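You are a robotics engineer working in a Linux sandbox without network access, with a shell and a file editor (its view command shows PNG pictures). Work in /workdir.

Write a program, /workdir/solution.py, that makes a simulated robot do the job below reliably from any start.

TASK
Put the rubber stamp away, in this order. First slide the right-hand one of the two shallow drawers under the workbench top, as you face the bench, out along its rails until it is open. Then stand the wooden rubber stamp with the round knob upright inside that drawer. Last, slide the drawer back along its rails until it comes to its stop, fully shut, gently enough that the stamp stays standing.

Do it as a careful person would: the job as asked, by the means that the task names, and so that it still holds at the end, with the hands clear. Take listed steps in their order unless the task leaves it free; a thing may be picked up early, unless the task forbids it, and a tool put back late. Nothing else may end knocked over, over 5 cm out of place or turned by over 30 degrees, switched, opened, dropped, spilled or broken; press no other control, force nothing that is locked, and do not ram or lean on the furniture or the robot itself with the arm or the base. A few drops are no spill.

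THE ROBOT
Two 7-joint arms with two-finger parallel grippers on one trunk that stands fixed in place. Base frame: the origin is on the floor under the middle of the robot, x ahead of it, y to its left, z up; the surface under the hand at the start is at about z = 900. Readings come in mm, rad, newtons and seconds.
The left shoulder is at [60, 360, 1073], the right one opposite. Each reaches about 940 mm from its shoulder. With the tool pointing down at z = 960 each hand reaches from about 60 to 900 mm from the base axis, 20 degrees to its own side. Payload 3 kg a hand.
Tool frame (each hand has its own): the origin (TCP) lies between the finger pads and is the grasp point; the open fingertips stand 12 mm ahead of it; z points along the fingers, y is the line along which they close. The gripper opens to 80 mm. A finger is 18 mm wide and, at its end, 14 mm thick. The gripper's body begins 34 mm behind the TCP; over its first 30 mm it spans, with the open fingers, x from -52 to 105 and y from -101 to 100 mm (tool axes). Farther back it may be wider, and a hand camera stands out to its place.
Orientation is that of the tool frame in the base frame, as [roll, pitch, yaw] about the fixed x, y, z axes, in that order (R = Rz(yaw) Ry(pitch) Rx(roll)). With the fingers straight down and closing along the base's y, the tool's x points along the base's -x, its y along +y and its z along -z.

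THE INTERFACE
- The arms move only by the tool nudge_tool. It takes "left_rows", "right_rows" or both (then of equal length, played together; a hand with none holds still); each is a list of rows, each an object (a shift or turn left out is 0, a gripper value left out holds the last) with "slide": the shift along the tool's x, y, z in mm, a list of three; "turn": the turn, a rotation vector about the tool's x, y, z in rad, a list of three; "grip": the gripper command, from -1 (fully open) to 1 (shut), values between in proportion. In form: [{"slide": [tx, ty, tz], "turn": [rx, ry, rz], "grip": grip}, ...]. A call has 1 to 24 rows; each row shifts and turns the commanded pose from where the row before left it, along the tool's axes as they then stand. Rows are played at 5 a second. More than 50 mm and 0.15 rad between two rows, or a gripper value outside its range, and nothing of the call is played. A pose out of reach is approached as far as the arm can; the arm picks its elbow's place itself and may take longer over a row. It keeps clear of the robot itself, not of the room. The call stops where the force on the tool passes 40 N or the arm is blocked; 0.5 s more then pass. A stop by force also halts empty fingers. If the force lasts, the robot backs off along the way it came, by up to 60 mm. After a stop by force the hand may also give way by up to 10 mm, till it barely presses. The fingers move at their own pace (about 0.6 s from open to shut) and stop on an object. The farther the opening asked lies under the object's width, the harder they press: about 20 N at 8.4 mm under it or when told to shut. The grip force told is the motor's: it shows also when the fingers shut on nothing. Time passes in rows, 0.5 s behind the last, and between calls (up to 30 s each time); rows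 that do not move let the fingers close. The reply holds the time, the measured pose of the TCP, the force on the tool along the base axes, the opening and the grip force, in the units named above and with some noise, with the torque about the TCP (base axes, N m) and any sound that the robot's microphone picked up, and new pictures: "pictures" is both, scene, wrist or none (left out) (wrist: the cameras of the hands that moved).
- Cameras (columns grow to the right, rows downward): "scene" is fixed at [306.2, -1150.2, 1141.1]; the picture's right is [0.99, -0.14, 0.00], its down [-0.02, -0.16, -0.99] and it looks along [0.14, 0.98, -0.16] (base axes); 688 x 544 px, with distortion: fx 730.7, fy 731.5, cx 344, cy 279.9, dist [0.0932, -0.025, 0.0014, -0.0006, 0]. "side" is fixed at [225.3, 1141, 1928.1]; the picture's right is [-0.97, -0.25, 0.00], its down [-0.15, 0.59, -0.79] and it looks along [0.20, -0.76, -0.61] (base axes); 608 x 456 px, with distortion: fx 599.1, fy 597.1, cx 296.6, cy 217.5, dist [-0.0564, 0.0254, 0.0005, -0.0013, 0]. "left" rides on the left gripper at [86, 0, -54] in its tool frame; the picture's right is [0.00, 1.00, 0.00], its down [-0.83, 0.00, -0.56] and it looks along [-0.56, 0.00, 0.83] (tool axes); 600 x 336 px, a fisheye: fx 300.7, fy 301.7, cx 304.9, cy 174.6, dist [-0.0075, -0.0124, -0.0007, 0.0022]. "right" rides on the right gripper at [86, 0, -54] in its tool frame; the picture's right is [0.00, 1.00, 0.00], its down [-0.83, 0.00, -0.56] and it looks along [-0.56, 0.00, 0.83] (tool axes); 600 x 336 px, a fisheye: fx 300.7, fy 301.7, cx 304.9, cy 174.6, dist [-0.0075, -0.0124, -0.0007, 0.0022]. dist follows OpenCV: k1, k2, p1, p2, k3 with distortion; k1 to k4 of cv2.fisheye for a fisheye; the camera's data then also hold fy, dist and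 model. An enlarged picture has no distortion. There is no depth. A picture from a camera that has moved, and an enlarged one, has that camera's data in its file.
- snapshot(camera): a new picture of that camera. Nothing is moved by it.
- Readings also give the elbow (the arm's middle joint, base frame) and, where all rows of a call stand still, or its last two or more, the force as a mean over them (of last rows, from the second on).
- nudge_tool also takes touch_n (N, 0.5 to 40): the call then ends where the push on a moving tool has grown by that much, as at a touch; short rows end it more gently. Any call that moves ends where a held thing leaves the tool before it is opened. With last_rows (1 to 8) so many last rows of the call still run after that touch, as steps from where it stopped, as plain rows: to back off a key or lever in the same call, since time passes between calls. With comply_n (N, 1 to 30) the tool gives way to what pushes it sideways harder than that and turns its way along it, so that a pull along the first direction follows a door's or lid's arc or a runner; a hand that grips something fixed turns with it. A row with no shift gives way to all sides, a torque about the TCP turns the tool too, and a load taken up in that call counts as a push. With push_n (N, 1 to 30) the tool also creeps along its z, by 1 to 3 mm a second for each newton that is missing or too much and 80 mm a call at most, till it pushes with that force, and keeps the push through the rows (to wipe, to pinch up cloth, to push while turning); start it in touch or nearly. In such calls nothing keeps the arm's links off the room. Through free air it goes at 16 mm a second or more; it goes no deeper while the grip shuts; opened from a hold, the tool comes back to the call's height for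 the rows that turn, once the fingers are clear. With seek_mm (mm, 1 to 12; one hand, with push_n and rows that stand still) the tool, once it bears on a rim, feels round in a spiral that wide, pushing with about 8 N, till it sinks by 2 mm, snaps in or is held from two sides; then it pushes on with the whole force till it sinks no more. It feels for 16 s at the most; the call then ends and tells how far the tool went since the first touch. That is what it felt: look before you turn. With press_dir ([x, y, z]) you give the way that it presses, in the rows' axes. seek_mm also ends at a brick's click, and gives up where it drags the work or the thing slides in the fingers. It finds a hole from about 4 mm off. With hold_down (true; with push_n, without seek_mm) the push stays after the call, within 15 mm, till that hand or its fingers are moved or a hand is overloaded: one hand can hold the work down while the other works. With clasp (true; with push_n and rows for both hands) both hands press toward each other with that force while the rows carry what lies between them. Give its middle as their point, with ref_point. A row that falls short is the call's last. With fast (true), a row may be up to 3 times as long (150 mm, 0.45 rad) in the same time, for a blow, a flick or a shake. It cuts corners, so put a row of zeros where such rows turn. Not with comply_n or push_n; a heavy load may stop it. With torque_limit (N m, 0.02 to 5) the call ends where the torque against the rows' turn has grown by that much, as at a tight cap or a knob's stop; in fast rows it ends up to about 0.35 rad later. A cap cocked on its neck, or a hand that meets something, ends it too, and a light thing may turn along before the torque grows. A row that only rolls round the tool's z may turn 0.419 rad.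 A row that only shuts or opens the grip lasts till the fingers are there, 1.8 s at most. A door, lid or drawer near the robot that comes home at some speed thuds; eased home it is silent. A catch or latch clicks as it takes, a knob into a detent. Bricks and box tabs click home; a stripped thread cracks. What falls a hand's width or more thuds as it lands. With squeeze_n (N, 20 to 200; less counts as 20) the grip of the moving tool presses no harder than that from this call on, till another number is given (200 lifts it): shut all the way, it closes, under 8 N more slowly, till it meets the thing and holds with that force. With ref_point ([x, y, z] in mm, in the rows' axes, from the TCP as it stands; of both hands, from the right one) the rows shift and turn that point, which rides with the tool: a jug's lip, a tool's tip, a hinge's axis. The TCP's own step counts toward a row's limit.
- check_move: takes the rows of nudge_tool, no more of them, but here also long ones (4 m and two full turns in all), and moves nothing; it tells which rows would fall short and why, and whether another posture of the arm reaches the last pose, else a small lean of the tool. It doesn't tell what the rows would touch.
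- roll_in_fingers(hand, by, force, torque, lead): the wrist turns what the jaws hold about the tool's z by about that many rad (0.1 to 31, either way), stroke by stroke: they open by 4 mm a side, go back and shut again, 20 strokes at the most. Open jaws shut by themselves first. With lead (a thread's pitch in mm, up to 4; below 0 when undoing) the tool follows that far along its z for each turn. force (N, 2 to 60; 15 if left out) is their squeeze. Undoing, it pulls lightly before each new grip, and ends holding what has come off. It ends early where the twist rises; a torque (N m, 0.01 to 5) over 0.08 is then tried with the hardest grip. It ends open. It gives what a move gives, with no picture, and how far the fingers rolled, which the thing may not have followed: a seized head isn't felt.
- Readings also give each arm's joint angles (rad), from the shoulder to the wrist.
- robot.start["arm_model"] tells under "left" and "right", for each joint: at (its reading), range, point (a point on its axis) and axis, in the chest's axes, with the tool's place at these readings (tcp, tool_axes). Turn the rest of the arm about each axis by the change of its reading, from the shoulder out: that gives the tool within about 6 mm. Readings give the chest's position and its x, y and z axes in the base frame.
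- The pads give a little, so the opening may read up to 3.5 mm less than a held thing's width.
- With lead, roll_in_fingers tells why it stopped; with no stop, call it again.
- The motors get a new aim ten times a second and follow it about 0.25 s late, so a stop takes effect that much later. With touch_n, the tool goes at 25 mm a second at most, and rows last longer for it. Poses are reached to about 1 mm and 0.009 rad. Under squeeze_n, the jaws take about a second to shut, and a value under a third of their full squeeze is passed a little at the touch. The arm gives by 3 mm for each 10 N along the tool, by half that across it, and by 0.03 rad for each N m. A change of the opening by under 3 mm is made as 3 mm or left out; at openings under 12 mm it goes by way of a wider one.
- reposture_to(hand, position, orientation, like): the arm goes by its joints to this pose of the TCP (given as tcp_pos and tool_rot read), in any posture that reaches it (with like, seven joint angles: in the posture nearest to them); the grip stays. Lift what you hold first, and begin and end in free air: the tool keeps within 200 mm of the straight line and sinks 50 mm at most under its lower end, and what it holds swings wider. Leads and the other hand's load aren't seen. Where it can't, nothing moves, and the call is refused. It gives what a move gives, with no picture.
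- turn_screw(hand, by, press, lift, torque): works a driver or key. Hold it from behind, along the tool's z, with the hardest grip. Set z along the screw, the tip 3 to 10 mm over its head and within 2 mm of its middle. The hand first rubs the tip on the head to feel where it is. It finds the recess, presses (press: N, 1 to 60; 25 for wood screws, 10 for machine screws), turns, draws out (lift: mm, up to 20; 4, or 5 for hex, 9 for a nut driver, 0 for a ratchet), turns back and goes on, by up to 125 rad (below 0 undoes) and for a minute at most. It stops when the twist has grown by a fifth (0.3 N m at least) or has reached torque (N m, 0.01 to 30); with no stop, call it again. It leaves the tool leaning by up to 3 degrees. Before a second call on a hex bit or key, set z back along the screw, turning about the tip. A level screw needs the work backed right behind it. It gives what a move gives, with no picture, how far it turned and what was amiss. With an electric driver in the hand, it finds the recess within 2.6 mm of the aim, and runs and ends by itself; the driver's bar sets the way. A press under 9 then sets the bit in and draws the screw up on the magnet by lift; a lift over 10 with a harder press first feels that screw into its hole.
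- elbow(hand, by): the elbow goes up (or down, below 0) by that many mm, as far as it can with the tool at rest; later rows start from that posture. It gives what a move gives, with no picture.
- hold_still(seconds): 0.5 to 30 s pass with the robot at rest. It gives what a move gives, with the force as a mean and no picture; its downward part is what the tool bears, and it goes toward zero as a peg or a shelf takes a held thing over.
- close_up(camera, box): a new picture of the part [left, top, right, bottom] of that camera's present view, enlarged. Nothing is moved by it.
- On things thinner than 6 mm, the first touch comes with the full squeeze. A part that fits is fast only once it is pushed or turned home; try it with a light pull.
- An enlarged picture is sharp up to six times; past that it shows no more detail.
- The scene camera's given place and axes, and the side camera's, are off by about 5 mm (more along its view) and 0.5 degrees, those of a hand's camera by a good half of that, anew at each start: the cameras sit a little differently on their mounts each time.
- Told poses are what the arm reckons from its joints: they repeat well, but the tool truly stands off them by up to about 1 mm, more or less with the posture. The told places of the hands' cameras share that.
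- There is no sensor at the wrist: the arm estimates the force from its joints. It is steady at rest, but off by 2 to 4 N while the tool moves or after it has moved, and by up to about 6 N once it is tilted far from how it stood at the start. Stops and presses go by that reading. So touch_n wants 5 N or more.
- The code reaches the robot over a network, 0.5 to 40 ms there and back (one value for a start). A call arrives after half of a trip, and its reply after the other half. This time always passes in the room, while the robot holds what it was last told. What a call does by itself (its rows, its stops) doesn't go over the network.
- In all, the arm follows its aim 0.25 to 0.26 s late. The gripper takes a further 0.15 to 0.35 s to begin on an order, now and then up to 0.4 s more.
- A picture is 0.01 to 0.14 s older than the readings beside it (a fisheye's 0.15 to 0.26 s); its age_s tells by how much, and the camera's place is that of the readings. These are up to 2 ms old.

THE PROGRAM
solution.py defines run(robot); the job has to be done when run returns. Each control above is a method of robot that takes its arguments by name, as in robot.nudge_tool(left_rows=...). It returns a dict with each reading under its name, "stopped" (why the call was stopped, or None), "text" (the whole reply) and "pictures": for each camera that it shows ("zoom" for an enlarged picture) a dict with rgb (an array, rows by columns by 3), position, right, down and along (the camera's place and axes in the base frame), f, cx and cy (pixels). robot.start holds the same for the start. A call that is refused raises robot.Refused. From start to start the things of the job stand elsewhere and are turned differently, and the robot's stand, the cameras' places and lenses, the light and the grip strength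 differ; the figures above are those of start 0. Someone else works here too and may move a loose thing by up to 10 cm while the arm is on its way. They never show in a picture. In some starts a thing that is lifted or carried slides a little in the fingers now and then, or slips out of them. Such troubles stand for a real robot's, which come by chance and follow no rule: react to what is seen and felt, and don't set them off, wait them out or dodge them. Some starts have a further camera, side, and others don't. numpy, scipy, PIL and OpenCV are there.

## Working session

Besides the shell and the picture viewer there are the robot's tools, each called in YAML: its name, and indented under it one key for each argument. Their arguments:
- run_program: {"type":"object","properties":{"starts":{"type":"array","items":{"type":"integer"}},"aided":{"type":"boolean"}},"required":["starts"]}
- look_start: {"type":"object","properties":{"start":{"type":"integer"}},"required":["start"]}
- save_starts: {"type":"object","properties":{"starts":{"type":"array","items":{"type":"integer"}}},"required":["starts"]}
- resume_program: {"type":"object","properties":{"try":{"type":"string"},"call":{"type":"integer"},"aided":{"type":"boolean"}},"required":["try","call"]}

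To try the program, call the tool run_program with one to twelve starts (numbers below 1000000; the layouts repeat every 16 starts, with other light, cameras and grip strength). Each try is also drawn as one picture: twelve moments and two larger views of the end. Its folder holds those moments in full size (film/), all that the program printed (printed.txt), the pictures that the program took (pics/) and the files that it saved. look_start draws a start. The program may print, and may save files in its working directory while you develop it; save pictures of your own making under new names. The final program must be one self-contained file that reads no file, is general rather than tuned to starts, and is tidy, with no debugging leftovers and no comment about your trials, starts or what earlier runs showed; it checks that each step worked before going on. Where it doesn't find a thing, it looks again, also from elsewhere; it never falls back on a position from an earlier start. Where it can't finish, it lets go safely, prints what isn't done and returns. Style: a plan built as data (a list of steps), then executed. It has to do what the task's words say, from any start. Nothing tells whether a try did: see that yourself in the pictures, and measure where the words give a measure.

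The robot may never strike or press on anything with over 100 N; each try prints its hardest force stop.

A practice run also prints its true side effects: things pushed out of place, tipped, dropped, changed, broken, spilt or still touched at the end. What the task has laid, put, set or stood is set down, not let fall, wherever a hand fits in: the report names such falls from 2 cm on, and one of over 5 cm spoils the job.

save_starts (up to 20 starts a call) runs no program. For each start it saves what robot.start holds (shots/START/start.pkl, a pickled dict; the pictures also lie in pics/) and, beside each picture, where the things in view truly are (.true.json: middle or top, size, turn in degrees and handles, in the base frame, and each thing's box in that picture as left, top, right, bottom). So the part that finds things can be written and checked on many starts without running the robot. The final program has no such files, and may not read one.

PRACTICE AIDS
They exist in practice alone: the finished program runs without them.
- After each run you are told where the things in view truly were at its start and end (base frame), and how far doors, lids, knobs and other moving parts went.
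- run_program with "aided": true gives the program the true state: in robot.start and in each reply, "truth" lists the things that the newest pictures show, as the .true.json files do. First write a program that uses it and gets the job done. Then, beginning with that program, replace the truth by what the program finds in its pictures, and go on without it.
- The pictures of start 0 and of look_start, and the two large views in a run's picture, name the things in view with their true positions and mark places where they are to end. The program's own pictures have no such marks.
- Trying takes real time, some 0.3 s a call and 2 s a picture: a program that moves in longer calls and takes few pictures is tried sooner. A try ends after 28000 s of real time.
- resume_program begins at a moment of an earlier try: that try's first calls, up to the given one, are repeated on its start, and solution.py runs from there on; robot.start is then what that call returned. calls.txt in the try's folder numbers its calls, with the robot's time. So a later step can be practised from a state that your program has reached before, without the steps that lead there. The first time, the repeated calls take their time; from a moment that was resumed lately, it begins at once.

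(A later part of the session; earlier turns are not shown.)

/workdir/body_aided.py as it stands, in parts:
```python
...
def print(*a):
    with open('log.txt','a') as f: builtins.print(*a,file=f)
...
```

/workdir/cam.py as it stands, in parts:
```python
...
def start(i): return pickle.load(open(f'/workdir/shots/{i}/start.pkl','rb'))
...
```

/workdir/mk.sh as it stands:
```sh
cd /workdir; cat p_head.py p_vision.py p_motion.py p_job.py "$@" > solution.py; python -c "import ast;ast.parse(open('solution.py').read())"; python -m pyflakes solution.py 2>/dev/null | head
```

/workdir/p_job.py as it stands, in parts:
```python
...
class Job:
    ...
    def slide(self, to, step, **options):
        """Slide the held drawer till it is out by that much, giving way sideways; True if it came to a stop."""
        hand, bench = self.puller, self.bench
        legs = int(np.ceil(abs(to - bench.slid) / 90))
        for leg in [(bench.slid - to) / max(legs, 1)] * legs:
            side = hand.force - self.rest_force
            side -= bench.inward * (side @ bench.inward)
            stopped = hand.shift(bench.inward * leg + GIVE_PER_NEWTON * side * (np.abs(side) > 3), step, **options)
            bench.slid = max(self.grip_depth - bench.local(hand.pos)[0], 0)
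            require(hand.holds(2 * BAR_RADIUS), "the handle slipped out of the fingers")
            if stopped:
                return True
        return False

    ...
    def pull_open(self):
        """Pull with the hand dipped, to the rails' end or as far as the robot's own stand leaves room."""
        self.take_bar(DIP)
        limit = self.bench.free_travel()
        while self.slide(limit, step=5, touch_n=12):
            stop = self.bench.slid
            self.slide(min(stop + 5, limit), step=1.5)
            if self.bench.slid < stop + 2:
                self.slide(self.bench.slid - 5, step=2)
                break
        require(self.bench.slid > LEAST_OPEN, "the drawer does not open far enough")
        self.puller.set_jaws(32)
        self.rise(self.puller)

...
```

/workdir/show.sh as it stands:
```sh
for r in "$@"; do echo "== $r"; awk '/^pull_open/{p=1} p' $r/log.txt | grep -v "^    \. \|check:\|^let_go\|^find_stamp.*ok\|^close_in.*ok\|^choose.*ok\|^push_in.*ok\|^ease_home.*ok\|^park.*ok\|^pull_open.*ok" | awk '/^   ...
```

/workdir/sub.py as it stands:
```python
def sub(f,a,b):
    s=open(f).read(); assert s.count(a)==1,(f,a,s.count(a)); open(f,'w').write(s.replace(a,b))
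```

```bash
cd /workdir && sh show.sh runs/019_start12[123]; grep -h "left the tool" -B4 runs/019_start12[23]/log.txt | cut -c1-200; for r in runs/019_start12[23]; do awk '/^measure_handle/{p=1} /^pull_open/{p=0} p' $r/log.txt | cut -c1-200; done
```

```text
== runs/019_start121
  fit 64 mid=[801.5, 35.3, 939.0] tilt=0 q=[0.79, 0.74] | true ([809.0, 33.0, 939.0], 0) err=[7.0, 2.2, -2.5] (+1)
  plan left grasp yaw=-0.41 lean=0.52 -> [-185.9, -52.9, 7.5] yaw=-1.58 lean=0.52 height=1007 upright=True checks=2
  fit 73 mid=[805.3, 34.8, 939.0] tilt=0 q=[0.9, 0.75] | true ([809.0, 33.0, 939.0], 0) err=[3.6, 0.2, -2.1] (+1)
move_stamp [75-83] ok 
  fit 90 mid=[424.5, 35.2, 786.0] tilt=0 q=[0.87, 0.5, 0.48] | true ([428.0, 35.0, 786.0], 0) err=[3.5, 0.1, 0.4] (+0)
check_stamp [83-90] ok 
check_shut [109-113] ok bar=[614.3, 90.0, 798.0] yaw=-0.53 slid=0.0
== runs/019_start122
  fit 58 mid=[714.0, 7.3, 939.0] tilt=0 q=[0.92, 0.69, 0.66] | true ([716.0, 8.0, 939.0], 0) err=[1.9, -0.7, -0.7] (+0)
  plan left grasp yaw=-0.49 lean=0.30 -> [-186.4, -33.1, 7.2] yaw=-0.77 lean=0.30 height=1007 upright=True checks=2
  fit 67 mid=[713.3, 8.7, 939.0] tilt=0 q=[0.95, 0.69, 0.61] | true ([716.0, 8.0, 939.0], 0) err=[2.6, -0.6, -0.8] (+1)
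move_stamp [69-74] FAILED the held thing left the tool 
  fit 85 mid=[371.9, 74.9, 762.6] tilt=91 q=[0.7] | true ([373.0, 75.0, 763.0], 89) err=[1.1, -0.1, 0.5] (+1)
  plan left grasp yaw=-2.08 lean=0.00 -> [-186.4, 56.0, 12.6] yaw=-1.57 lean=-1.44 height=854 upright=True checks=2
  fit 95 mid=[370.6, 73.8, 762.6] tilt=91 q=[0.93, 0.64] | true ([373.0, 75.0, 763.0], 89) err=[-2.2, -1.5, 0.4] (+1)
move_stamp [98-106] ok 
  fit 113 mid=[428.3, 87.3, 786.0] tilt=0 q=[0.82, 0.53, 0.53] | true ([429.0, 87.0, 786.0], 0) err=[0.7, 0.4, 0.1] (+0)
check_stamp [106-113] ok 
check_shut [131-135] ok bar=[614.0, 40.0, 798.0] yaw=0.25 slid=0.0
== runs/019_start123
  fit 63 mid=[794.6, -71.0, 939.0] tilt=0 q=[0.93, 0.86] | true ([795.0, -70.0, 939.0], 0) err=[0.4, -1.0, -0.1] (+1)
  plan right grasp yaw=0.37 lean=0.45 -> [-186.1, -111.4, 7.4] yaw=1.57 lean=0.45 height=1007 upright=True checks=2
  fit 73 mid=[792.2, -71.5, 939.0] tilt=0 q=[0.9, 0.65, 0.5] | true ([795.0, -70.0, 939.0], 0) err=[2.8, -0.3, -1.4] (+1)
move_stamp [75-81] FAILED the held thing left the tool 
  fit 97 mid=[659.0, -208.3, 762.6] tilt=91 q=[0.74] | true ([659.0, -206.0, 763.0], 89) err=[-0.0, -2.3, 0.4] (+2)
  noplan 0
  noplan 0
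  plan right DRAG yaw=0.00 lean=0.65 -> [-162.0, -186.9, 0.9] yaw=0.00 lean=0.65 height=799 upright=False checks=2
  fit 106 mid=[657.8, -206.7, 762.6] tilt=91 q=[0.86, 0.47] | true ([659.0, -206.0, 763.0], 89) err=[1.2, -0.7, -0.4] (+1)
move_stamp [109-111] ok 
  fit 122 mid=[537.3, -153.1, 762.6] tilt=91 q=[0.68] | true ([538.0, -152.0, 763.0], 89) err=[0.6, -1.1, 0.5] (+1)
check_stamp [111-122] FAILED it does not stand there yet 
  noplan 0
  noplan 0
  plan right DRAG yaw=0.79 lean=0.00 -> [-234.7, -170.0, -1.9] yaw=0.79 lean=0.00 height=796 upright=False checks=2
  fit 132 mid=[537.3, -152.5, 762.6] tilt=91 q=[0.81, 0.81] | true ([538.0, -152.0, 763.0], 89) err=[0.9, 0.1, 0.4] (+1)
move_stamp [135-137] ok 
  fit 153 mid=[457.2, -121.1, 762.6] tilt=91 q=[0.57] | true ([459.0, -118.0, 763.0], 89) err=[1.8, -3.1, 0.6] (+2)
check_stamp [137-153] FAILED it does not stand there yet 
  plan right grasp yaw=0.36 lean=-0.55 -> [-186.1, -150.0, 14.4] yaw=-0.78 lean=0.89 height=854 upright=True checks=2
  fit 164 mid=[457.0, -119.7, 762.6] tilt=91 q=[0.83] | true ([459.0, -118.0, 763.0], 89) err=[1.9, -0.9, 1.6] (+1)
move_stamp [167-172] FAILED the held thing left the tool 
  fit 180 mid=[461.8, -28.6, 762.6] tilt=91 q=[0.74, 0.45] | true ([461.0, -26.0, 763.0], 89) err=[-0.8, -2.6, 0.3] (+0)
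  plan right grasp yaw=-1.45 lean=0.00 -> [-186.1, -45.1, 12.6] yaw=1.57 lean=-1.44 height=1007 upright=True checks=22
  fit 209 mid=[509.8, 4.3, 762.6] tilt=91 q=[0.94, 0.69, 0.51] | true ([508.0, 6.0, 763.0], 89) err=[-2.0, 1.5, 0.4] (+1)
close_in [202-209] FAILED the stamp is not as it seemed from farther off 
  plan left grasp yaw=-0.96 lean=0.00 -> [-186.1, -16.4, 12.6] yaw=-1.57 lean=-1.44 height=854 upright=True checks=2
  fit 224 mid=[509.9, 3.7, 762.6] tilt=91 q=[0.95, 0.64] | true ([508.0, 6.0, 763.0], 89) err=[-3.0, 0.3, 0.4] (+1)
move_stamp [227-235] ok 
  fit 242 mid=[476.7, 15.3, 786.0] tilt=0 q=[0.81, 0.52, 0.51] | true ([477.0, 15.0, 786.0], 0) err=[0.3, 0.3, 0.0] (+0)
check_stamp [235-242] ok 
check_shut [260-264] ok bar=[663.8, 40.0, 798.0] yaw=0.18 slid=0.0
    . 69 nudge l t=115.3 p=[714.5, 7.6, 957.2] F=[-0.2, -1.4, -0.7] w=80.0 g=0.1 q=[0.5, 0.6, 0.0, 1.6, -0.0, 0.6, -0.0] 
close_in [60-69] ok 
    . 72 nudge l t=118.4 p=[714.4, 8.1, 957.4] F=[-0.2, -0.8, 0.5] w=30.0 g=38.3 q=[0.5, 0.6, 0.0, 1.6, -0.0, 0.6, -0.0] 
    . 73 nudge l t=120.0 p=[713.9, 8.4, 1006.6] F=[0.4, -0.1, -0.1] w=30.0 g=37.5 q=[0.5, 0.5, 0.0, 1.6, -0.0, 0.7, -0.0] 
    . 74 nudge l t=122.9 p=[428.5, 5.2, 1006.2] F=[0.7, 0.4, 0.2] w=0.0 g=29.0 q=[0.6, -0.1, 0.2, 2.5, 0.0, 0.5, -0.0] ['heard: thud', 'stopped in row 12 (left hand): the held thing left the tool; the
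move_stamp [69-74] FAILED the held thing left the tool 
--
close_in [66-75] ok 
    . 78 nudge r t=130.6 p=[793.2, -71.7, 957.8] F=[1.5, -0.6, 0.2] w=29.8 g=44.0 q=[0.5, 0.7, -0.1, 1.5, 0.1, 0.5, -0.1] 
    . 79 nudge r t=132.1 p=[794.2, -70.6, 1006.6] F=[0.6, 0.3, -2.0] w=29.8 g=44.2 q=[0.5, 0.6, -0.1, 1.5, 0.1, 0.6, -0.1] 
    . 80 nudge r t=135.7 p=[477.4, -71.8, 1008.3] F=[2.8, 0.9, -1.3] w=29.4 g=43.5 q=[0.2, -0.1, 0.3, 2.4, 0.7, 0.7, -1.6] 
    . 81 nudge r t=137.6 p=[478.8, -71.4, 876.1] F=[0.3, -0.8, 2.4] w=0.0 g=33.8 q=[0.2, 0.2, 0.3, 2.4, 0.9, 0.4, -1.8] ['stopped in row 8 (right hand): the held thing left the tool; the commanded pos
move_stamp [75-81] FAILED the held thing left the tool 
--
    . 167 nudge r t=253.8 p=[479.0, -110.9, 765.0] F=[0.0, 0.5, 3.1] w=45.8 g=0.1 q=[0.5, 0.6, 0.0, 2.0, 0.1, 1.1, 0.1] 
close_in [157-167] ok 
    . 170 nudge r t=256.6 p=[479.0, -110.9, 765.1] F=[-0.2, 0.2, 3.2] w=29.4 g=43.5 q=[0.5, 0.6, 0.0, 2.0, 0.1, 1.1, 0.1] 
    . 171 nudge r t=258.7 p=[480.2, -110.6, 853.8] F=[0.1, -0.7, 0.5] w=29.4 g=43.5 q=[0.5, 0.5, 0.0, 2.0, 0.1, 1.2, 0.1] 
    . 172 nudge r t=262.6 p=[478.5, -109.9, 853.8] F=[1.8, -0.9, -1.7] w=2.9 g=0.0 q=[2.0, 0.8, -1.2, 2.4, -0.4, 0.5, 2.1] ['stopped in row 15 (right hand): the held thing left the tool; the commanded
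move_stamp [167-172] FAILED the held thing left the tool 
measure_handle [18-32] ok bar=[614.0, 40.0, 798.0] yaw=0.25 slid=0.0
    . 33 nudge r t=48.5 p=[583.7, 39.5, 797.9] F=[2.7, -0.8, 0.2] w=32.0 g=0.0 q=[1.3, 0.9, -0.5, 1.9, -2.0, 1.1, -1.7] 
    . 34 nudge r t=49.3 p=[583.3, 40.6, 798.5] F=[3.1, -0.8, 0.4] w=32.0 g=0.1 q=[1.3, 0.9, -0.5, 1.9, -2.0, 1.1, -1.7] 
    . 35 nudge r t=50.4 p=[583.3, 40.5, 798.3] F=[3.2, -0.7, 0.4] w=32.0 g=0.0 q=[1.3, 0.9, -0.5, 1.9, -2.0, 1.1, -1.7] 
    . 36 nudge r t=52.3 p=[615.1, 39.6, 798.0] F=[3.0, 0.2, -0.3] w=32.0 g=0.2 q=[1.3, 1.0, -0.5, 1.9, -2.1, 1.1, -1.7] 
    . 37 nudge r t=54.8 p=[615.1, 39.6, 798.5] F=[3.2, 0.3, 0.1] w=11.2 g=38.1 q=[1.3, 1.0, -0.5, 1.9, -2.1, 1.1, -1.7] 
    . 38 nudge r t=57.9 p=[594.2, 39.6, 798.6] F=[9.2, 2.0, -1.1] w=11.2 g=37.8 q=[1.3, 0.9, -0.5, 1.9, -2.0, 1.1, -1.7] 
    . 39 nudge r t=60.1 p=[505.1, 39.4, 798.4] F=[8.5, 1.7, 0.8] w=11.2 g=38.0 q=[1.4, 0.8, -0.4, 2.1, -1.9, 1.2, -1.7] 
ease_off_catch [32-39] ok bar=[614.0, 40.0, 798.0] yaw=0.25 slid=107.9
    . 40 nudge r t=61.8 p=[505.1, 39.4, 798.4] F=[3.6, -1.3, 0.8] w=32.2 g=0.1 q=[1.4, 0.8, -0.4, 2.1, -1.9, 1.2, -1.7] 
    . 41 nudge r t=63.9 p=[502.3, 39.3, 799.3] F=[2.4, -0.1, 0.9] w=32.2 g=0.1 q=[1.1, 0.6, -0.4, 2.1, -1.7, 0.3, -2.3] 
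    . 42 nudge r t=66.2 p=[502.6, 39.3, 799.6] F=[2.1, 0.6, 1.3] w=11.6 g=38.1 q=[1.1, 0.6, -0.4, 2.1, -1.7, 0.3, -2.3] 
    . 43 nudge r t=69.7 p=[430.6, 39.1, 799.7] F=[7.1, 1.5, 1.7] w=11.6 g=38.0 q=[1.2, 0.5, -0.3, 2.2, -1.7, 0.4, -2.2] 
    . 44 nudge r t=73.2 p=[356.5, 39.3, 799.8] F=[6.9, 2.4, 0.9] w=11.6 g=38.3 q=[1.3, 0.4, -0.3, 2.4, -1.6, 0.5, -2.1] 
    . 45 nudge r t=76.7 p=[282.1, 39.3, 799.7] F=[7.9, 2.5, 0.3] w=11.6 g=38.1 q=[1.4, 0.3, -0.2, 2.5, -1.5, 0.6, -2.1] 
    . 46 nudge r t=80.2 p=[206.8, 39.3, 799.8] F=[6.6, 2.4, 0.9] w=11.6 g=37.7 q=[1.5, 0.3, -0.1, 2.5, -1.4, 0.7, -2.0] 
    . 47 nudge r t=81.7 p=[197.5, 39.5, 799.8] F=[2.5, -0.7, 2.4] w=11.6 g=38.0 q=[1.5, 0.3, -0.1, 2.5, -1.4, 0.7, -2.0] ['stopped in row 5 (right hand): the force on the tool changed by as much as wa
    . 48 nudge r t=83.0 p=[197.5, 39.5, 799.8] F=[13.2, 4.4, 1.0] w=11.6 g=37.8 q=[1.5, 0.3, -0.1, 2.5, -1.4, 0.7, -2.0] 
    . 49 nudge r t=84.1 p=[197.5, 39.5, 799.8] F=[1.9, -0.1, 1.0] w=11.6 g=37.9 q=[1.5, 0.3, -0.1, 2.5, -1.4, 0.7, -2.0] 
    . 50 nudge r t=85.7 p=[197.5, 39.4, 799.9] F=[1.9, 0.3, 1.0] w=31.6 g=0.0 q=[1.5, 0.3, -0.1, 2.5, -1.4, 0.7, -2.0] 
    . 51 nudge r t=88.5 p=[444.6, 38.7, 1067.7] F=[0.9, -0.4, 0.9] w=31.6 g=0.1 q=[1.2, -0.1, -0.3, 2.3, -1.0, 0.7, -3.1] 
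    . 52 repos r t=94.4 p=[443.8, 39.2, 1067.5] F=[0.9, 0.8, 1.1] w=31.6 g=0.1 q=[0.9, 0.0, -0.1, 2.1, 0.0, 1.1, 0.8] 
    . 53 nudge r t=96.3 p=[443.6, 39.2, 1067.6] F=[0.8, 0.7, 1.1] w=79.6 g=0.1 q=[0.9, 0.0, -0.1, 2.1, 0.0, 1.1, 0.8] 
measure_handle [18-32] ok bar=[663.8, 40.0, 798.0] yaw=0.18 slid=0.0
    . 33 nudge r t=50.9 p=[633.3, 39.7, 798.6] F=[4.7, -2.3, -1.3] w=32.0 g=0.1 q=[1.4, 1.1, -0.6, 1.8, -2.0, 0.9, -1.7] 
    . 34 nudge r t=51.6 p=[633.2, 39.4, 797.6] F=[4.2, -2.5, -1.0] w=32.0 g=0.1 q=[1.4, 1.1, -0.6, 1.8, -2.0, 0.9, -1.7] 
    . 35 nudge r t=52.8 p=[633.2, 39.5, 797.7] F=[4.1, -2.7, -1.1] w=32.0 g=0.2 q=[1.4, 1.1, -0.6, 1.8, -2.0, 0.9, -1.7] 
    . 36 nudge r t=54.7 p=[665.9, 40.2, 797.7] F=[4.5, -4.0, -2.0] w=32.0 g=0.1 q=[1.3, 1.1, -0.6, 1.7, -2.0, 0.9, -1.7] 
    . 37 nudge r t=57.2 p=[665.8, 40.5, 798.3] F=[4.6, -4.4, 0.8] w=11.2 g=44.1 q=[1.3, 1.1, -0.6, 1.7, -2.0, 0.9, -1.7] 
    . 38 nudge r t=60.2 p=[643.5, 40.1, 798.4] F=[12.1, -1.7, -0.4] w=11.2 g=43.5 q=[1.4, 1.1, -0.6, 1.8, -2.0, 0.9, -1.7] 
    . 39 nudge r t=62.3 p=[553.9, 40.4, 798.2] F=[10.9, -1.5, 1.4] w=11.2 g=44.6 q=[1.5, 1.0, -0.6, 2.0, -1.9, 1.0, -1.6] 
ease_off_catch [32-39] ok bar=[663.8, 40.0, 798.0] yaw=0.18 slid=108.9
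    . 40 nudge r t=64.3 p=[553.9, 40.4, 798.2] F=[7.2, -2.4, -1.4] w=32.0 g=0.1 q=[1.5, 1.0, -0.6, 2.0, -1.9, 1.0, -1.6] 
    . 41 nudge r t=66.2 p=[551.9, 39.6, 799.0] F=[1.6, -1.4, -2.0] w=32.0 g=0.1 q=[1.2, 0.7, -0.5, 2.0, -1.5, 0.2, -2.4] 
    . 42 nudge r t=68.6 p=[551.5, 39.6, 798.8] F=[1.4, -1.8, -1.8] w=11.8 g=44.1 q=[1.2, 0.7, -0.5, 2.0, -1.5, 0.2, -2.4] 
    . 43 nudge r t=72.2 p=[479.9, 39.4, 798.8] F=[5.4, 0.9, -1.3] w=11.8 g=43.6 q=[1.3, 0.6, -0.5, 2.1, -1.6, 0.3, -2.2] 
    . 44 nudge r t=75.7 p=[405.7, 39.6, 798.9] F=[9.1, 4.8, -2.9] w=11.8 g=44.5 q=[1.4, 0.5, -0.5, 2.3, -1.6, 0.4, -2.1] 
    . 45 nudge r t=79.2 p=[331.5, 39.6, 798.8] F=[8.3, 3.8, -0.3] w=11.8 g=43.7 q=[1.5, 0.4, -0.4, 2.4, -1.6, 0.5, -2.1] 
    . 46 nudge r t=82.8 p=[256.8, 39.4, 798.8] F=[8.9, 2.6, 1.8] w=11.8 g=44.1 q=[1.6, 0.4, -0.4, 2.5, -1.5, 0.6, -2.0] 
    . 47 nudge r t=84.2 p=[247.9, 39.4, 799.1] F=[2.9, 4.4, -0.8] w=11.8 g=44.4 q=[1.6, 0.3, -0.4, 2.5, -1.4, 0.6, -2.0] ['stopped in row 5 (right hand): the force on the tool changed by as much as wa
    . 48 nudge r t=85.6 p=[247.9, 39.4, 799.1] F=[13.1, 3.1, 1.5] w=11.8 g=44.1 q=[1.6, 0.3, -0.4, 2.5, -1.4, 0.6, -2.0] 
    . 49 nudge r t=86.7 p=[247.9, 39.4, 799.2] F=[2.1, 0.2, -1.0] w=11.8 g=44.4 q=[1.6, 0.3, -0.4, 2.5, -1.4, 0.6, -2.0] 
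    . 50 nudge r t=88.3 p=[247.9, 39.3, 799.2] F=[1.6, 0.2, -1.2] w=31.7 g=0.1 q=[1.6, 0.3, -0.4, 2.5, -1.5, 0.6, -2.0] 
    . 51 nudge r t=91.8 p=[494.7, 39.3, 1066.5] F=[3.0, -1.9, -0.8] w=31.7 g=0.0 q=[1.3, -0.0, -0.5, 2.2, -1.0, 0.6, -3.1] 
    . 52 repos r t=98.5 p=[493.6, 39.2, 1067.8] F=[0.8, -0.8, 1.6] w=31.7 g=0.0 q=[0.7, 0.1, 0.1, 1.9, -0.0, 1.1, 0.7] 
    . 53 nudge r t=100.1 p=[493.8, 39.0, 1068.0] F=[-0.1, 0.0, 1.6] w=80.0 g=0.1 q=[0.7, 0.1, 0.1, 1.9, -0.0, 1.1, 0.7] 
```

```bash
cd /workdir && paste <(cut -c1-30 runs/018_start123/calls.txt) <(cut -c1-30 runs/019_start123/calls.txt) <(cut -c1-30 runs/018_start122/calls.txt) | awk '{printf "%s %s %s (%.1f) | %s %s (%.1f) | %s %s (%.1f)\n",$1,$2,$4,$2-a,$6,$8,$6-b,$10,$12,$10-c; a=$2;b=$6;c=$10}' | sed -n '18,56p;72,112p'; cat p_test.py; tail -28 runs/019_start123/log.txt | cut -c1-200
```

```text
18 22.3 snapshot (0.0) | 20.2 snapshot (0.1) | 19.2 snapshot (0.0)
19 23.9 nudge_tool (1.6) | 21.7 nudge_tool (1.5) | 21.6 nudge_tool (2.4)
20 25.3 reposture_to (1.4) | 23.3 reposture_to (1.6) | 23.9 reposture_to (2.3)
21 26.4 nudge_tool (1.1) | 25.2 nudge_tool (1.9) | 25.0 nudge_tool (1.1)
22 29.0 nudge_tool (2.6) | 27.8 nudge_tool (2.6) | 28.3 nudge_tool (3.3)
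23 32.1 nudge_tool (3.1) | 31.5 nudge_tool (3.7) | 31.2 nudge_tool (2.9)
24 34.0 nudge_tool (1.9) | 34.2 nudge_tool (2.7) | 32.9 nudge_tool (1.7)
25 40.1 reposture_to (6.1) | 40.2 reposture_to (6.0) | 38.8 reposture_to (5.9)
26 42.2 nudge_tool (2.1) | 42.1 nudge_tool (1.9) | 40.7 nudge_tool (1.9)
27 43.3 hold_still (1.1) | 43.3 hold_still (1.2) | 41.8 hold_still (1.1)
28 43.3 snapshot (0.0) | 43.3 snapshot (0.0) | 41.8 snapshot (0.0)
29 44.6 nudge_tool (1.3) | 44.8 nudge_tool (1.5) | 43.2 nudge_tool (1.4)
30 46.1 nudge_tool (1.5) | 46.3 nudge_tool (1.5) | 45.0 nudge_tool (1.8)
31 48.3 nudge_tool (2.2) | 48.4 nudge_tool (2.1) | 47.0 nudge_tool (2.0)
32 49.2 nudge_tool (0.9) | 49.3 nudge_tool (0.9) | 47.9 nudge_tool (0.9)
33 50.8 nudge_tool (1.6) | 50.9 nudge_tool (1.6) | 49.4 nudge_tool (1.5)
34 51.5 nudge_tool (0.7) | 51.6 nudge_tool (0.7) | 50.1 nudge_tool (0.7)
35 52.6 nudge_tool (1.1) | 52.8 nudge_tool (1.2) | 51.2 nudge_tool (1.1)
36 54.6 nudge_tool (2.0) | 54.7 nudge_tool (1.9) | 53.1 nudge_tool (1.9)
37 56.9 nudge_tool (2.3) | 57.2 nudge_tool (2.5) | 55.7 nudge_tool (2.6)
38 60.1 nudge_tool (3.2) | 60.2 nudge_tool (3.0) | 58.8 nudge_tool (3.1)
39 62.2 nudge_tool (2.1) | 62.3 nudge_tool (2.1) | 60.9 nudge_tool (2.1)
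40 63.8 nudge_tool (1.6) | 64.3 nudge_tool (2.0) | 62.9 nudge_tool (2.0)
41 65.5 nudge_tool (1.7) | 66.2 nudge_tool (1.9) | 64.8 nudge_tool (1.9)
42 67.9 nudge_tool (2.4) | 68.6 nudge_tool (2.4) | 68.2 nudge_tool (3.4)
43 71.5 nudge_tool (3.6) | 72.2 nudge_tool (3.6) | 71.7 nudge_tool (3.5)
44 75.0 nudge_tool (3.5) | 75.7 nudge_tool (3.5) | 75.2 nudge_tool (3.5)
45 78.5 nudge_tool (3.5) | 79.2 nudge_tool (3.5) | 78.8 nudge_tool (3.6)
46 82.1 nudge_tool (3.6) | 82.8 nudge_tool (3.6) | 82.3 nudge_tool (3.5)
47 83.7 nudge_tool (1.6) | 84.2 nudge_tool (1.4) | 83.8 nudge_tool (1.5)
48 85.1 nudge_tool (1.4) | 85.6 nudge_tool (1.4) | 85.1 nudge_tool (1.3)
49 86.2 nudge_tool (1.1) | 86.7 nudge_tool (1.1) | 86.2 nudge_tool (1.1)
50 88.2 nudge_tool (2.0) | 88.3 nudge_tool (1.6) | 88.5 nudge_tool (2.3)
51 90.9 nudge_tool (2.7) | 91.8 nudge_tool (3.5) | 91.4 nudge_tool (2.9)
52 91.7 nudge_tool (0.8) | 98.5 reposture_to (6.7) | 97.3 reposture_to (5.9)
53 97.7 reposture_to (6.0) | 100.1 nudge_tool (1.6) | 99.2 nudge_tool (1.9)
54 99.2 nudge_tool (1.5) | 103.0 nudge_tool (2.9) | 101.9 nudge_tool (2.7)
55 102.9 nudge_tool (3.7) | 103.8 nudge_tool (0.8) | 102.0 check_move (0.1)
56 103.0 check_move (0.1) | 103.8 check_move (0.0) | 105.4 nudge_tool (3.4)
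72 125.5 hold_still (1.2) | 123.0 hold_still (1.1) | 121.3 nudge_tool (1.9)
73 125.5 snapshot (0.0) | 123.0 snapshot (0.0) | 122.7 nudge_tool (1.4)
74 127.5 nudge_tool (2.0) | 124.4 nudge_tool (1.4) | 125.6 nudge_tool (2.9)
75 129.3 nudge_tool (1.8) | 127.3 nudge_tool (2.9) | 127.0 nudge_tool (1.4)
76 133.0 nudge_tool (3.7) | 128.5 hold_still (1.2) | 128.7 nudge_tool (1.7)
77 135.3 nudge_tool (2.3) | 128.5 snapshot (0.0) | 130.2 nudge_tool (1.5)
78 138.0 nudge_tool (2.7) | 130.6 nudge_tool (2.1) | 132.0 reposture_to (1.8)
79 139.9 nudge_tool (1.9) | 132.1 nudge_tool (1.5) | 133.1 nudge_tool (1.1)
80 142.6 nudge_tool (2.7) | 135.7 nudge_tool (3.6) | 133.1 check_move (0.0)
81 146.1 reposture_to (3.5) | 137.6 nudge_tool (1.9) | 134.2 nudge_tool (1.1)
82 147.2 nudge_tool (1.1) | 139.6 nudge_tool (2.0) | 135.3 hold_still (1.1)
83 147.3 check_move (0.1) | 142.1 nudge_tool (2.5) | 135.3 snapshot (0.0)
84 148.4 nudge_tool (1.1) | 145.5 reposture_to (3.4) | 135.6 check_move (0.3)
85 149.6 hold_still (1.2) | 146.7 nudge_tool (1.2) | 135.6 check_move (0.0)
86 149.6 snapshot (0.0) | 146.7 check_move (0.0) | 137.3 nudge_tool (1.7)
87 151.1 nudge_tool (1.5) | 147.8 nudge_tool (1.1) | 139.0 nudge_tool (1.7)
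88 153.2 nudge_tool (2.1) | 149.0 hold_still (1.2) | 140.1 hold_still (1.1)
89 159.2 reposture_to (6.0) | 149.0 snapshot (0.0) | 140.1 snapshot (0.0)
90 160.3 nudge_tool (1.1) | 149.4 check_move (0.4) | 141.7 nudge_tool (1.6)
91 163.0 nudge_tool (2.7) | 151.1 nudge_tool (1.7) | 142.8 hold_still (1.1)
92 165.3 nudge_tool (2.3) | 152.2 hold_still (1.1) | 142.8 snapshot (0.0)
93 167.5 nudge_tool (2.2) | 152.3 snapshot (0.1) | 145.4 nudge_tool (2.6)
94 169.5 nudge_tool (2.0) | 152.6 check_move (0.3) | 146.2 nudge_tool (0.8)
95 171.4 nudge_tool (1.9) | 154.6 nudge_tool (2.0) | 149.1 nudge_tool (2.9)
96 173.4 nudge_tool (2.0) | 155.7 hold_still (1.1) | 152.6 nudge_tool (3.5)
97 175.3 nudge_tool (1.9) | 155.7 snapshot (0.0) | 153.5 nudge_tool (0.9)
98 176.8 nudge_tool (1.5) | 156.0 check_move (0.3) | 155.6 nudge_tool (2.1)
99 178.8 nudge_tool (2.0) | 156.1 check_move (0.1) | 157.4 reposture_to (1.8)
100 181.1 nudge_tool (2.3) | 158.6 nudge_tool (2.5) | 159.3 nudge_tool (1.9)
101 183.9 nudge_tool (2.8) | 161.1 nudge_tool (2.5) | 159.3 check_move (0.0)
102 188.0 nudge_tool (4.1) | 162.2 hold_still (1.1) | 160.4 nudge_tool (1.1)
103 189.5 nudge_tool (1.5) | 162.3 snapshot (0.1) | 161.5 hold_still (1.1)
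104 190.7 nudge_tool (1.2) | 164.9 nudge_tool (2.6) | 161.5 snapshot (0.0)
105 192.2 nudge_tool (1.5) | 166.0 hold_still (1.1) | 162.9 nudge_tool (1.4)
106 194.2 nudge_tool (2.0) | 166.1 snapshot (0.1) | 162.9 check_move (0.0)
107 195.2 nudge_tool (1.0) | 168.7 nudge_tool (2.6) | 162.9 check_move (0.0)
108 197.7 nudge_tool (2.5) | 169.6 nudge_tool (0.9) | 165.8 nudge_tool (2.9)
109 203.7 reposture_to (6.0) | 172.4 nudge_tool (2.8) | 167.7 nudge_tool (1.9)
110 205.6 nudge_tool (1.9) | 177.3 nudge_tool (4.9) | 168.8 hold_still (1.1)
111 208.7 nudge_tool (3.1) | 178.3 nudge_tool (1.0) | 168.8 snapshot (0.0)
112 181.2 nudge_tool (-27.5) | 170.4 nudge_tool (-7.9) |   (-168.8)


def run(robot):
    global SPY
    robot=SPY=Spy(robot)
    st=dict(robot.hold_still(seconds=0.5)); st['pictures']={n:robot.snapshot(camera=n)['pictures'][n] for n in SHOULDER}
    robot.start=st
    job=Job(robot); job.bench=bench=Bench(np.array([663.9,96.,798.]),0.,414.)
    job.hands[1].parked=True
    job.last_spot=np.array([360,228,747.])
    job.top_view=True
    job.find_stamp()
    hand=job.hands[0]
    for lean,n in ((0.35,8),(0.0,8),(0.35,5)):
        stamp=job.find.stamp
        block=stamp.place(np.array([0,0,10.])); top=np.append(block[:2],stamp.place(BLOCK_CORNERS)[:,2].max())
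        dlog('block',R1(bench.local(top)),'knob',R1(bench.local(stamp.knob)))
        pose=Pose(top+UP*(FINGERTIP*np.cos(lean)+9*np.sin(lean)),0.,-lean)
        pose=replace(pose,pos=pose.pos+bench.inward*(FINGERTIP*np.sin(lean)-9*np.cos(lean))*(-1 if lean else 0)*-1)
        dlog('room',has_room(bench,hand,[pose]),has_room(bench,hand,[replace(pose,yaw=-np.pi,lean=lean)]))
        if not has_room(bench,hand,[pose]):
            pose=replace(pose,yaw=-np.pi,lean=lean)
        job.rise(hand); hand.set_jaws(0)
        hand.travel([pose.at_height(1080),pose.at_height(pose.pos[2]+20)])
        dlog('touch',hand.feel(-UP*30,touch_n=6))
        hand.shift(-UP*n*0.3,step=2)
        robot.hold_still(seconds=0.6)
        hand.shift(bench.inward*50,step=6)
        hand.shift(UP*30); hand.set_jaws(80)
        job.find_stamp()
    . 245 nudge r t=344.1 p=[493.8, 39.8, 1098.4] F=[-0.4, -0.6, 1.1] w=31.7 g=0.0 q=[0.6, 0.1, 0.2, 1.9, -0.0, 1.2, 0.8] 
    . 246 repos r t=350.1 p=[493.9, 39.5, 1067.7] F=[3.0, -1.5, -1.0] w=31.7 g=0.1 q=[1.4, -0.0, -0.6, 2.3, -1.0, 0.6, -3.1] 
    . 247 nudge r t=351.2 p=[493.9, 39.5, 1067.7] F=[3.0, -1.6, -1.0] w=31.7 g=0.2 q=[1.4, -0.0, -0.6, 2.3, -1.0, 0.6, -3.1] 
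    . 248 nudge r t=353.8 p=[224.0, 38.6, 826.4] F=[1.9, -1.1, -1.3] w=31.7 g=0.0 q=[1.6, 0.2, -0.3, 2.6, -1.4, 0.7, -2.1] 
    . 249 nudge r t=356.0 p=[248.4, 38.2, 799.4] F=[1.9, -1.4, -0.2] w=31.7 g=0.1 q=[1.6, 0.3, -0.3, 2.5, -1.5, 0.6, -2.0] 
    . 250 nudge r t=358.4 p=[247.9, 38.1, 799.2] F=[1.9, -1.9, -0.3] w=11.8 g=43.9 q=[1.6, 0.3, -0.3, 2.5, -1.5, 0.6, -2.0] 
    . 251 nudge r t=360.3 p=[322.1, 37.8, 799.1] F=[-2.1, -0.6, -0.9] w=11.8 g=43.9 q=[1.4, 0.4, -0.4, 2.4, -1.6, 0.5, -2.1] 
    . 252 nudge r t=362.3 p=[398.2, 37.8, 799.1] F=[-1.2, -0.6, -1.8] w=11.8 g=44.2 q=[1.4, 0.5, -0.4, 2.3, -1.6, 0.4, -2.1] 
    . 253 nudge r t=364.2 p=[474.2, 37.9, 799.1] F=[-2.6, -1.7, -1.9] w=11.8 g=44.3 q=[1.3, 0.6, -0.5, 2.2, -1.6, 0.3, -2.2] 
    . 254 nudge r t=366.2 p=[551.5, 38.0, 799.2] F=[1.0, -2.1, -1.7] w=11.8 g=43.8 q=[1.1, 0.7, -0.5, 2.0, -1.6, 0.2, -2.4] 
push_in [242-254] ok bar=[663.8, 40.0, 798.0] yaw=0.18 slid=110.6
    . 255 nudge r t=367.7 p=[552.3, 38.2, 800.8] F=[1.9, -2.3, -1.2] w=31.7 g=0.0 q=[1.1, 0.7, -0.5, 2.0, -1.5, 0.2, -2.4] 
    . 256 nudge r t=369.8 p=[549.6, 40.4, 798.1] F=[5.0, -3.3, -1.5] w=31.7 g=0.1 q=[1.5, 1.0, -0.6, 2.0, -1.9, 1.1, -1.6] 
    . 257 nudge r t=371.9 p=[549.8, 40.2, 798.3] F=[4.8, -3.1, -1.7] w=11.2 g=43.5 q=[1.5, 1.0, -0.6, 2.0, -1.9, 1.1, -1.6] 
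    . 258 nudge r t=374.7 p=[633.7, 40.3, 798.3] F=[0.8, -5.3, -0.2] w=11.2 g=44.2 q=[1.3, 1.1, -0.6, 1.8, -2.0, 1.0, -1.7] 
    . 259 nudge r t=378.6 p=[661.0, 40.0, 798.4] F=[4.6, -4.4, -1.2] w=11.2 g=44.1 q=[1.3, 1.1, -0.6, 1.7, -2.0, 0.9, -1.7] ['heard: click', 'stopped in row 17 (right hand): the force on the tool chan
    . 260 nudge r t=380.0 p=[661.0, 40.0, 798.4] F=[4.9, -3.5, -1.1] w=32.0 g=0.1 q=[1.3, 1.1, -0.6, 1.7, -2.0, 0.9, -1.7] 
ease_home [254-260] ok bar=[663.8, 40.0, 798.0] yaw=0.18 slid=0.3
    . 261 nudge r t=381.1 p=[621.8, 40.2, 797.0] F=[6.9, -3.6, -2.0] w=32.0 g=0.2 q=[1.4, 1.0, -0.6, 1.8, -2.0, 1.0, -1.7] 
    . 262 nudge r t=382.7 p=[621.8, 40.4, 797.3] F=[6.8, -3.5, -1.7] w=0.0 g=33.6 q=[1.4, 1.0, -0.6, 1.8, -2.0, 1.0, -1.7] 
    . 263 nudge r t=384.8 p=[645.2, 40.6, 797.5] F=[3.3, -5.4, -2.3] w=0.0 g=33.3 q=[1.3, 1.1, -0.6, 1.8, -2.0, 0.9, -1.7] ['stopped in row 8 (right hand): the force on the tool changed by as much as 
    . 264 nudge r t=385.7 p=[633.1, 39.9, 798.0] F=[6.6, -1.6, -1.4] w=0.0 g=32.9 q=[1.3, 1.0, -0.6, 1.8, -2.0, 1.0, -1.7] 
check_shut [260-264] ok bar=[663.8, 40.0, 798.0] yaw=0.18 slid=0.0
    . 265 nudge r t=389.0 p=[494.4, 40.9, 1068.0] F=[2.2, -2.0, -1.5] w=0.0 g=32.9 q=[1.4, -0.0, -0.6, 2.2, -1.0, 0.6, -3.1] 
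    . 266 repos r t=395.8 p=[493.8, 39.8, 1067.5] F=[0.2, -0.9, 0.9] w=0.0 g=32.6 q=[0.7, 0.1, 0.1, 1.9, -0.0, 1.1, 0.7] 
    . 267 nudge r t=397.5 p=[493.7, 39.8, 1067.6] F=[0.4, -0.9, 1.1] w=80.0 g=0.0 q=[0.7, 0.1, 0.1, 1.9, -0.0, 1.1, 0.7] 
    . 268 nudge r t=401.2 p=[331.4, -419.6, 1201.5] F=[1.1, 0.1, 0.2] w=80.0 g=0.0 q=[0.3, -1.0, -0.3, 2.5, -0.3, 1.6, 0.1] 
park_hands [264-268] ok bar=[663.8, 40.0, 798.0] yaw=0.18 slid=0.0
```

```bash
cd /workdir && cat > solution.py <<'E'
def run(robot):
    print(robot.start["text"][:900]); print(robot.start["stopped"])
E
```

```text
(no output)
```

resume_program:
  try: "runs/018_start123"
  call: 47

```text
start 123: the program ran to its end; ended at 84 s after 0 calls; force stops 0; side effects: bench drawer2 is still touched; picture: runs/020_start123/film.png
truly, at the start (base frame, mm): right dispatch bench drawer middle [845.0, 41.0, 778.0], slid to 0.0 (shut 0.0, open 415.0); rubber stamp middle [795.0, -70.0, 939.0], turned -35.0 degrees; desk fan vanes middle [901.0, -320.0, 1165.0], turned to 0.0 degrees (shut 0.0, open 180.0); desk fan speed dial middle [873.0, -320.0, 947.0], turned to 0.0 degrees (shut 0.0, open 120.0); desk fan middle [943.0, -320.0, 1099.0], turned -90.0 degrees; stock card middle [738.0, 250.0, 900.0], turned -85.0 degrees; stock card middle [748.0, 410.0, 900.0], turned -90.0 degrees; ink pad middle [841.0, 160.0, 907.0], turned -90.0 degrees
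truly, at the end (base frame, mm): right dispatch bench drawer middle [430.0, 41.0, 778.0], slid to 415.0 (shut 0.0, open 415.0); rubber stamp middle [795.0, -70.0, 939.0], turned -35.0 degrees; right dispatch bench drawer inside top [532.0, 41.0, 747.0], turned -90.0 degrees
truly, parts that move: right dispatch bench drawer slides from 0 (shut) to 415 (open) mm: 0 at the start, 0 to 415 on the way, 415 at the end; desk fan vanes turns from 0 (shut) to 180 (open) degrees: 0 at the start, 0 to 0 on the way, 0 at the end; desk fan speed dial turns from 0 (shut) to 120 (open) degrees: 0 at the start, 0 to 0 on the way, 0 at the end; ink pad lid turns from 0 (shut) to 180 (open) degrees: 180 at the start, 180 to 180 on the way, 180 at the end
clock: 83.7
left_tcp_pos: [329.8, 419.5, 1198.8]
left_tool_rot: [-3.14, -0.001, 3.14]
left_contact_force: [0.1, -1.8, -0.4]
left_ft_torque: [0.26, 0.25, -0.16]
left_gripper_width: 80.0
left_grasp_force: 0.0
left_joint angles: [0.066, -0.923, -0.182, 2.498, -0.141, 1.562, -0.042]
left_elbow: [-142.1, 388.0, 1328.0]
right_tcp_pos: [248.0, 40.0, 799.0]
right_tool_rot: [2.405, -0.009, 1.561]
right_contact_force: [3.3, 1.5, -1.6]
right_ft_torque: [0.14, 0.12, 0.01]
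right_gripper_width: 11.8
right_grasp_force: 44.4
right_joint angles: [0.682, 0.396, 0.597, 2.503, -1.609, 0.897, -2.026]
right_elbow: [174.0, -207.9, 1338.2]
right joints allow a turn about the tool's z of: [4.014, -1.571]
chest position: [-0.2, 0.2, 1073.0]
chest axes: [[1.0, 0.0, -0.0001], [0.0, 1.0, -0.0001], [0.0001, 0.0001, 1.0]]
stopped in row 6 (right hand): the force on the tool changed by as much as was asked; the command
stopped in row 6 (right hand): the force on the tool changed by as much as was asked; the commanded pose now lies on the row's line, as far along as the tool got
```

resume_program:
  try: "runs/018_start123"
  call: 102

```text
start 123: the program ran to its end; ended at 189 s after 0 calls; force stops 0; side effects: stamp tipped; bench drawer2 is still touched; picture: runs/021_start123/film.png
truly, at the start (base frame, mm): right dispatch bench drawer middle [845.0, 41.0, 778.0], slid to 0.0 (shut 0.0, open 415.0); rubber stamp middle [795.0, -70.0, 939.0], turned -35.0 degrees; desk fan vanes middle [901.0, -320.0, 1165.0], turned to 0.0 degrees (shut 0.0, open 180.0); desk fan speed dial middle [873.0, -320.0, 947.0], turned to 0.0 degrees (shut 0.0, open 120.0); desk fan middle [943.0, -320.0, 1099.0], turned -90.0 degrees; stock card middle [738.0, 250.0, 900.0], turned -85.0 degrees; stock card middle [748.0, 410.0, 900.0], turned -90.0 degrees; ink pad middle [841.0, 160.0, 907.0], turned -90.0 degrees
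truly, at the end (base frame, mm): right dispatch bench drawer middle [845.0, 41.0, 778.0], slid to 0.0 (shut 0.0, open 415.0); rubber stamp middle [1036.0, -217.0, 763.0], turned -13.0 degrees; ink pad middle [841.0, 160.0, 907.0], turned -90.0 degrees; stock card middle [738.0, 250.0, 900.0], turned -85.0 degrees; ink pad lid middle [913.0, 160.0, 902.0], turned to 180.0 degrees (shut 0.0, open 180.0); sponge middle [968.0, -30.0, 916.0]; stock card middle [748.0, 410.0, 900.0], turned -90.0 degrees; desk fan speed dial middle [873.0, -320.0, 947.0], turned to 0.0 degrees (shut 0.0, open 120.0)
truly, parts that move: right dispatch bench drawer slides from 0 (shut) to 415 (open) mm: 0 at the start, 0 to 415 on the way, 0 at the end; desk fan vanes turns from 0 (shut) to 180 (open) degrees: 0 at the start, 0 to 0 on the way, 0 at the end; desk fan speed dial turns from 0 (shut) to 120 (open) degrees: 0 at the start, 0 to 0 on the way, 0 at the end; ink pad lid turns from 0 (shut) to 180 (open) degrees: 180 at the start, 180 to 180 on the way, 180 at the end; spray bottle trigger turns from 0 (shut) to 20 (open) degrees: -0 at the start, -0 to -0 on the way, -0 at the end
clock: 188.8
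left_tcp_pos: [330.3, 420.6, 1200.5]
left_tool_rot: [3.137, 0.005, 3.136]
left_contact_force: [-0.1, -1.4, 0.6]
left_ft_torque: [0.13, -0.03, -0.11]
left_gripper_width: 80.0
left_grasp_force: 0.0
left_joint angles: [0.052, -0.925, -0.171, 2.498, -0.141, 1.557, -0.056]
left_elbow: [-142.0, 384.9, 1328.0]
right_tcp_pos: [661.5, 39.4, 798.4]
right_tool_rot: [1.573, 0.001, 1.573]
right_contact_force: [3.2, -3.3, -1.7]
right_ft_torque: [-0.33, 0.0, -0.05]
right_gripper_width: 11.2
right_grasp_force: 44.7
right_joint angles: [1.354, 1.136, -0.688, 1.707, -1.963, 0.852, -1.651]
right_elbow: [179.0, -64.9, 1148.0]
right joints allow a turn about the tool's z of: [4.363, -2.094]
chest position: [-0.2, 0.1, 1073.0]
chest axes: [[1.0, 0.0, 0.0], [0.0, 1.0, 0.0], [0.0, 0.0, 1.0]]
heard: click
stopped in row 18 (right hand): the force on the tool changed by as much as was asked; the comm
stopped in row 18 (right hand): the force on the tool changed by as much as was asked; the commanded pose now lies on the row's line, as far along as the tool got
```

```bash
cd /workdir && python - <<'E'
from sub import sub
sub('p_job.py','legs = int(np.ceil(abs(to - bench.slid) / 90))','legs = int(np.ceil(abs(to - bench.slid) / 75))')
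sub('p_job.py','while self.slide(limit, step=5, touch_n=12):','while self.slide(limit, step=3.2, touch_n=12):')
E
sh mk.sh; cp solution.py old/solution_v2.py
```

```text
(no output)
```

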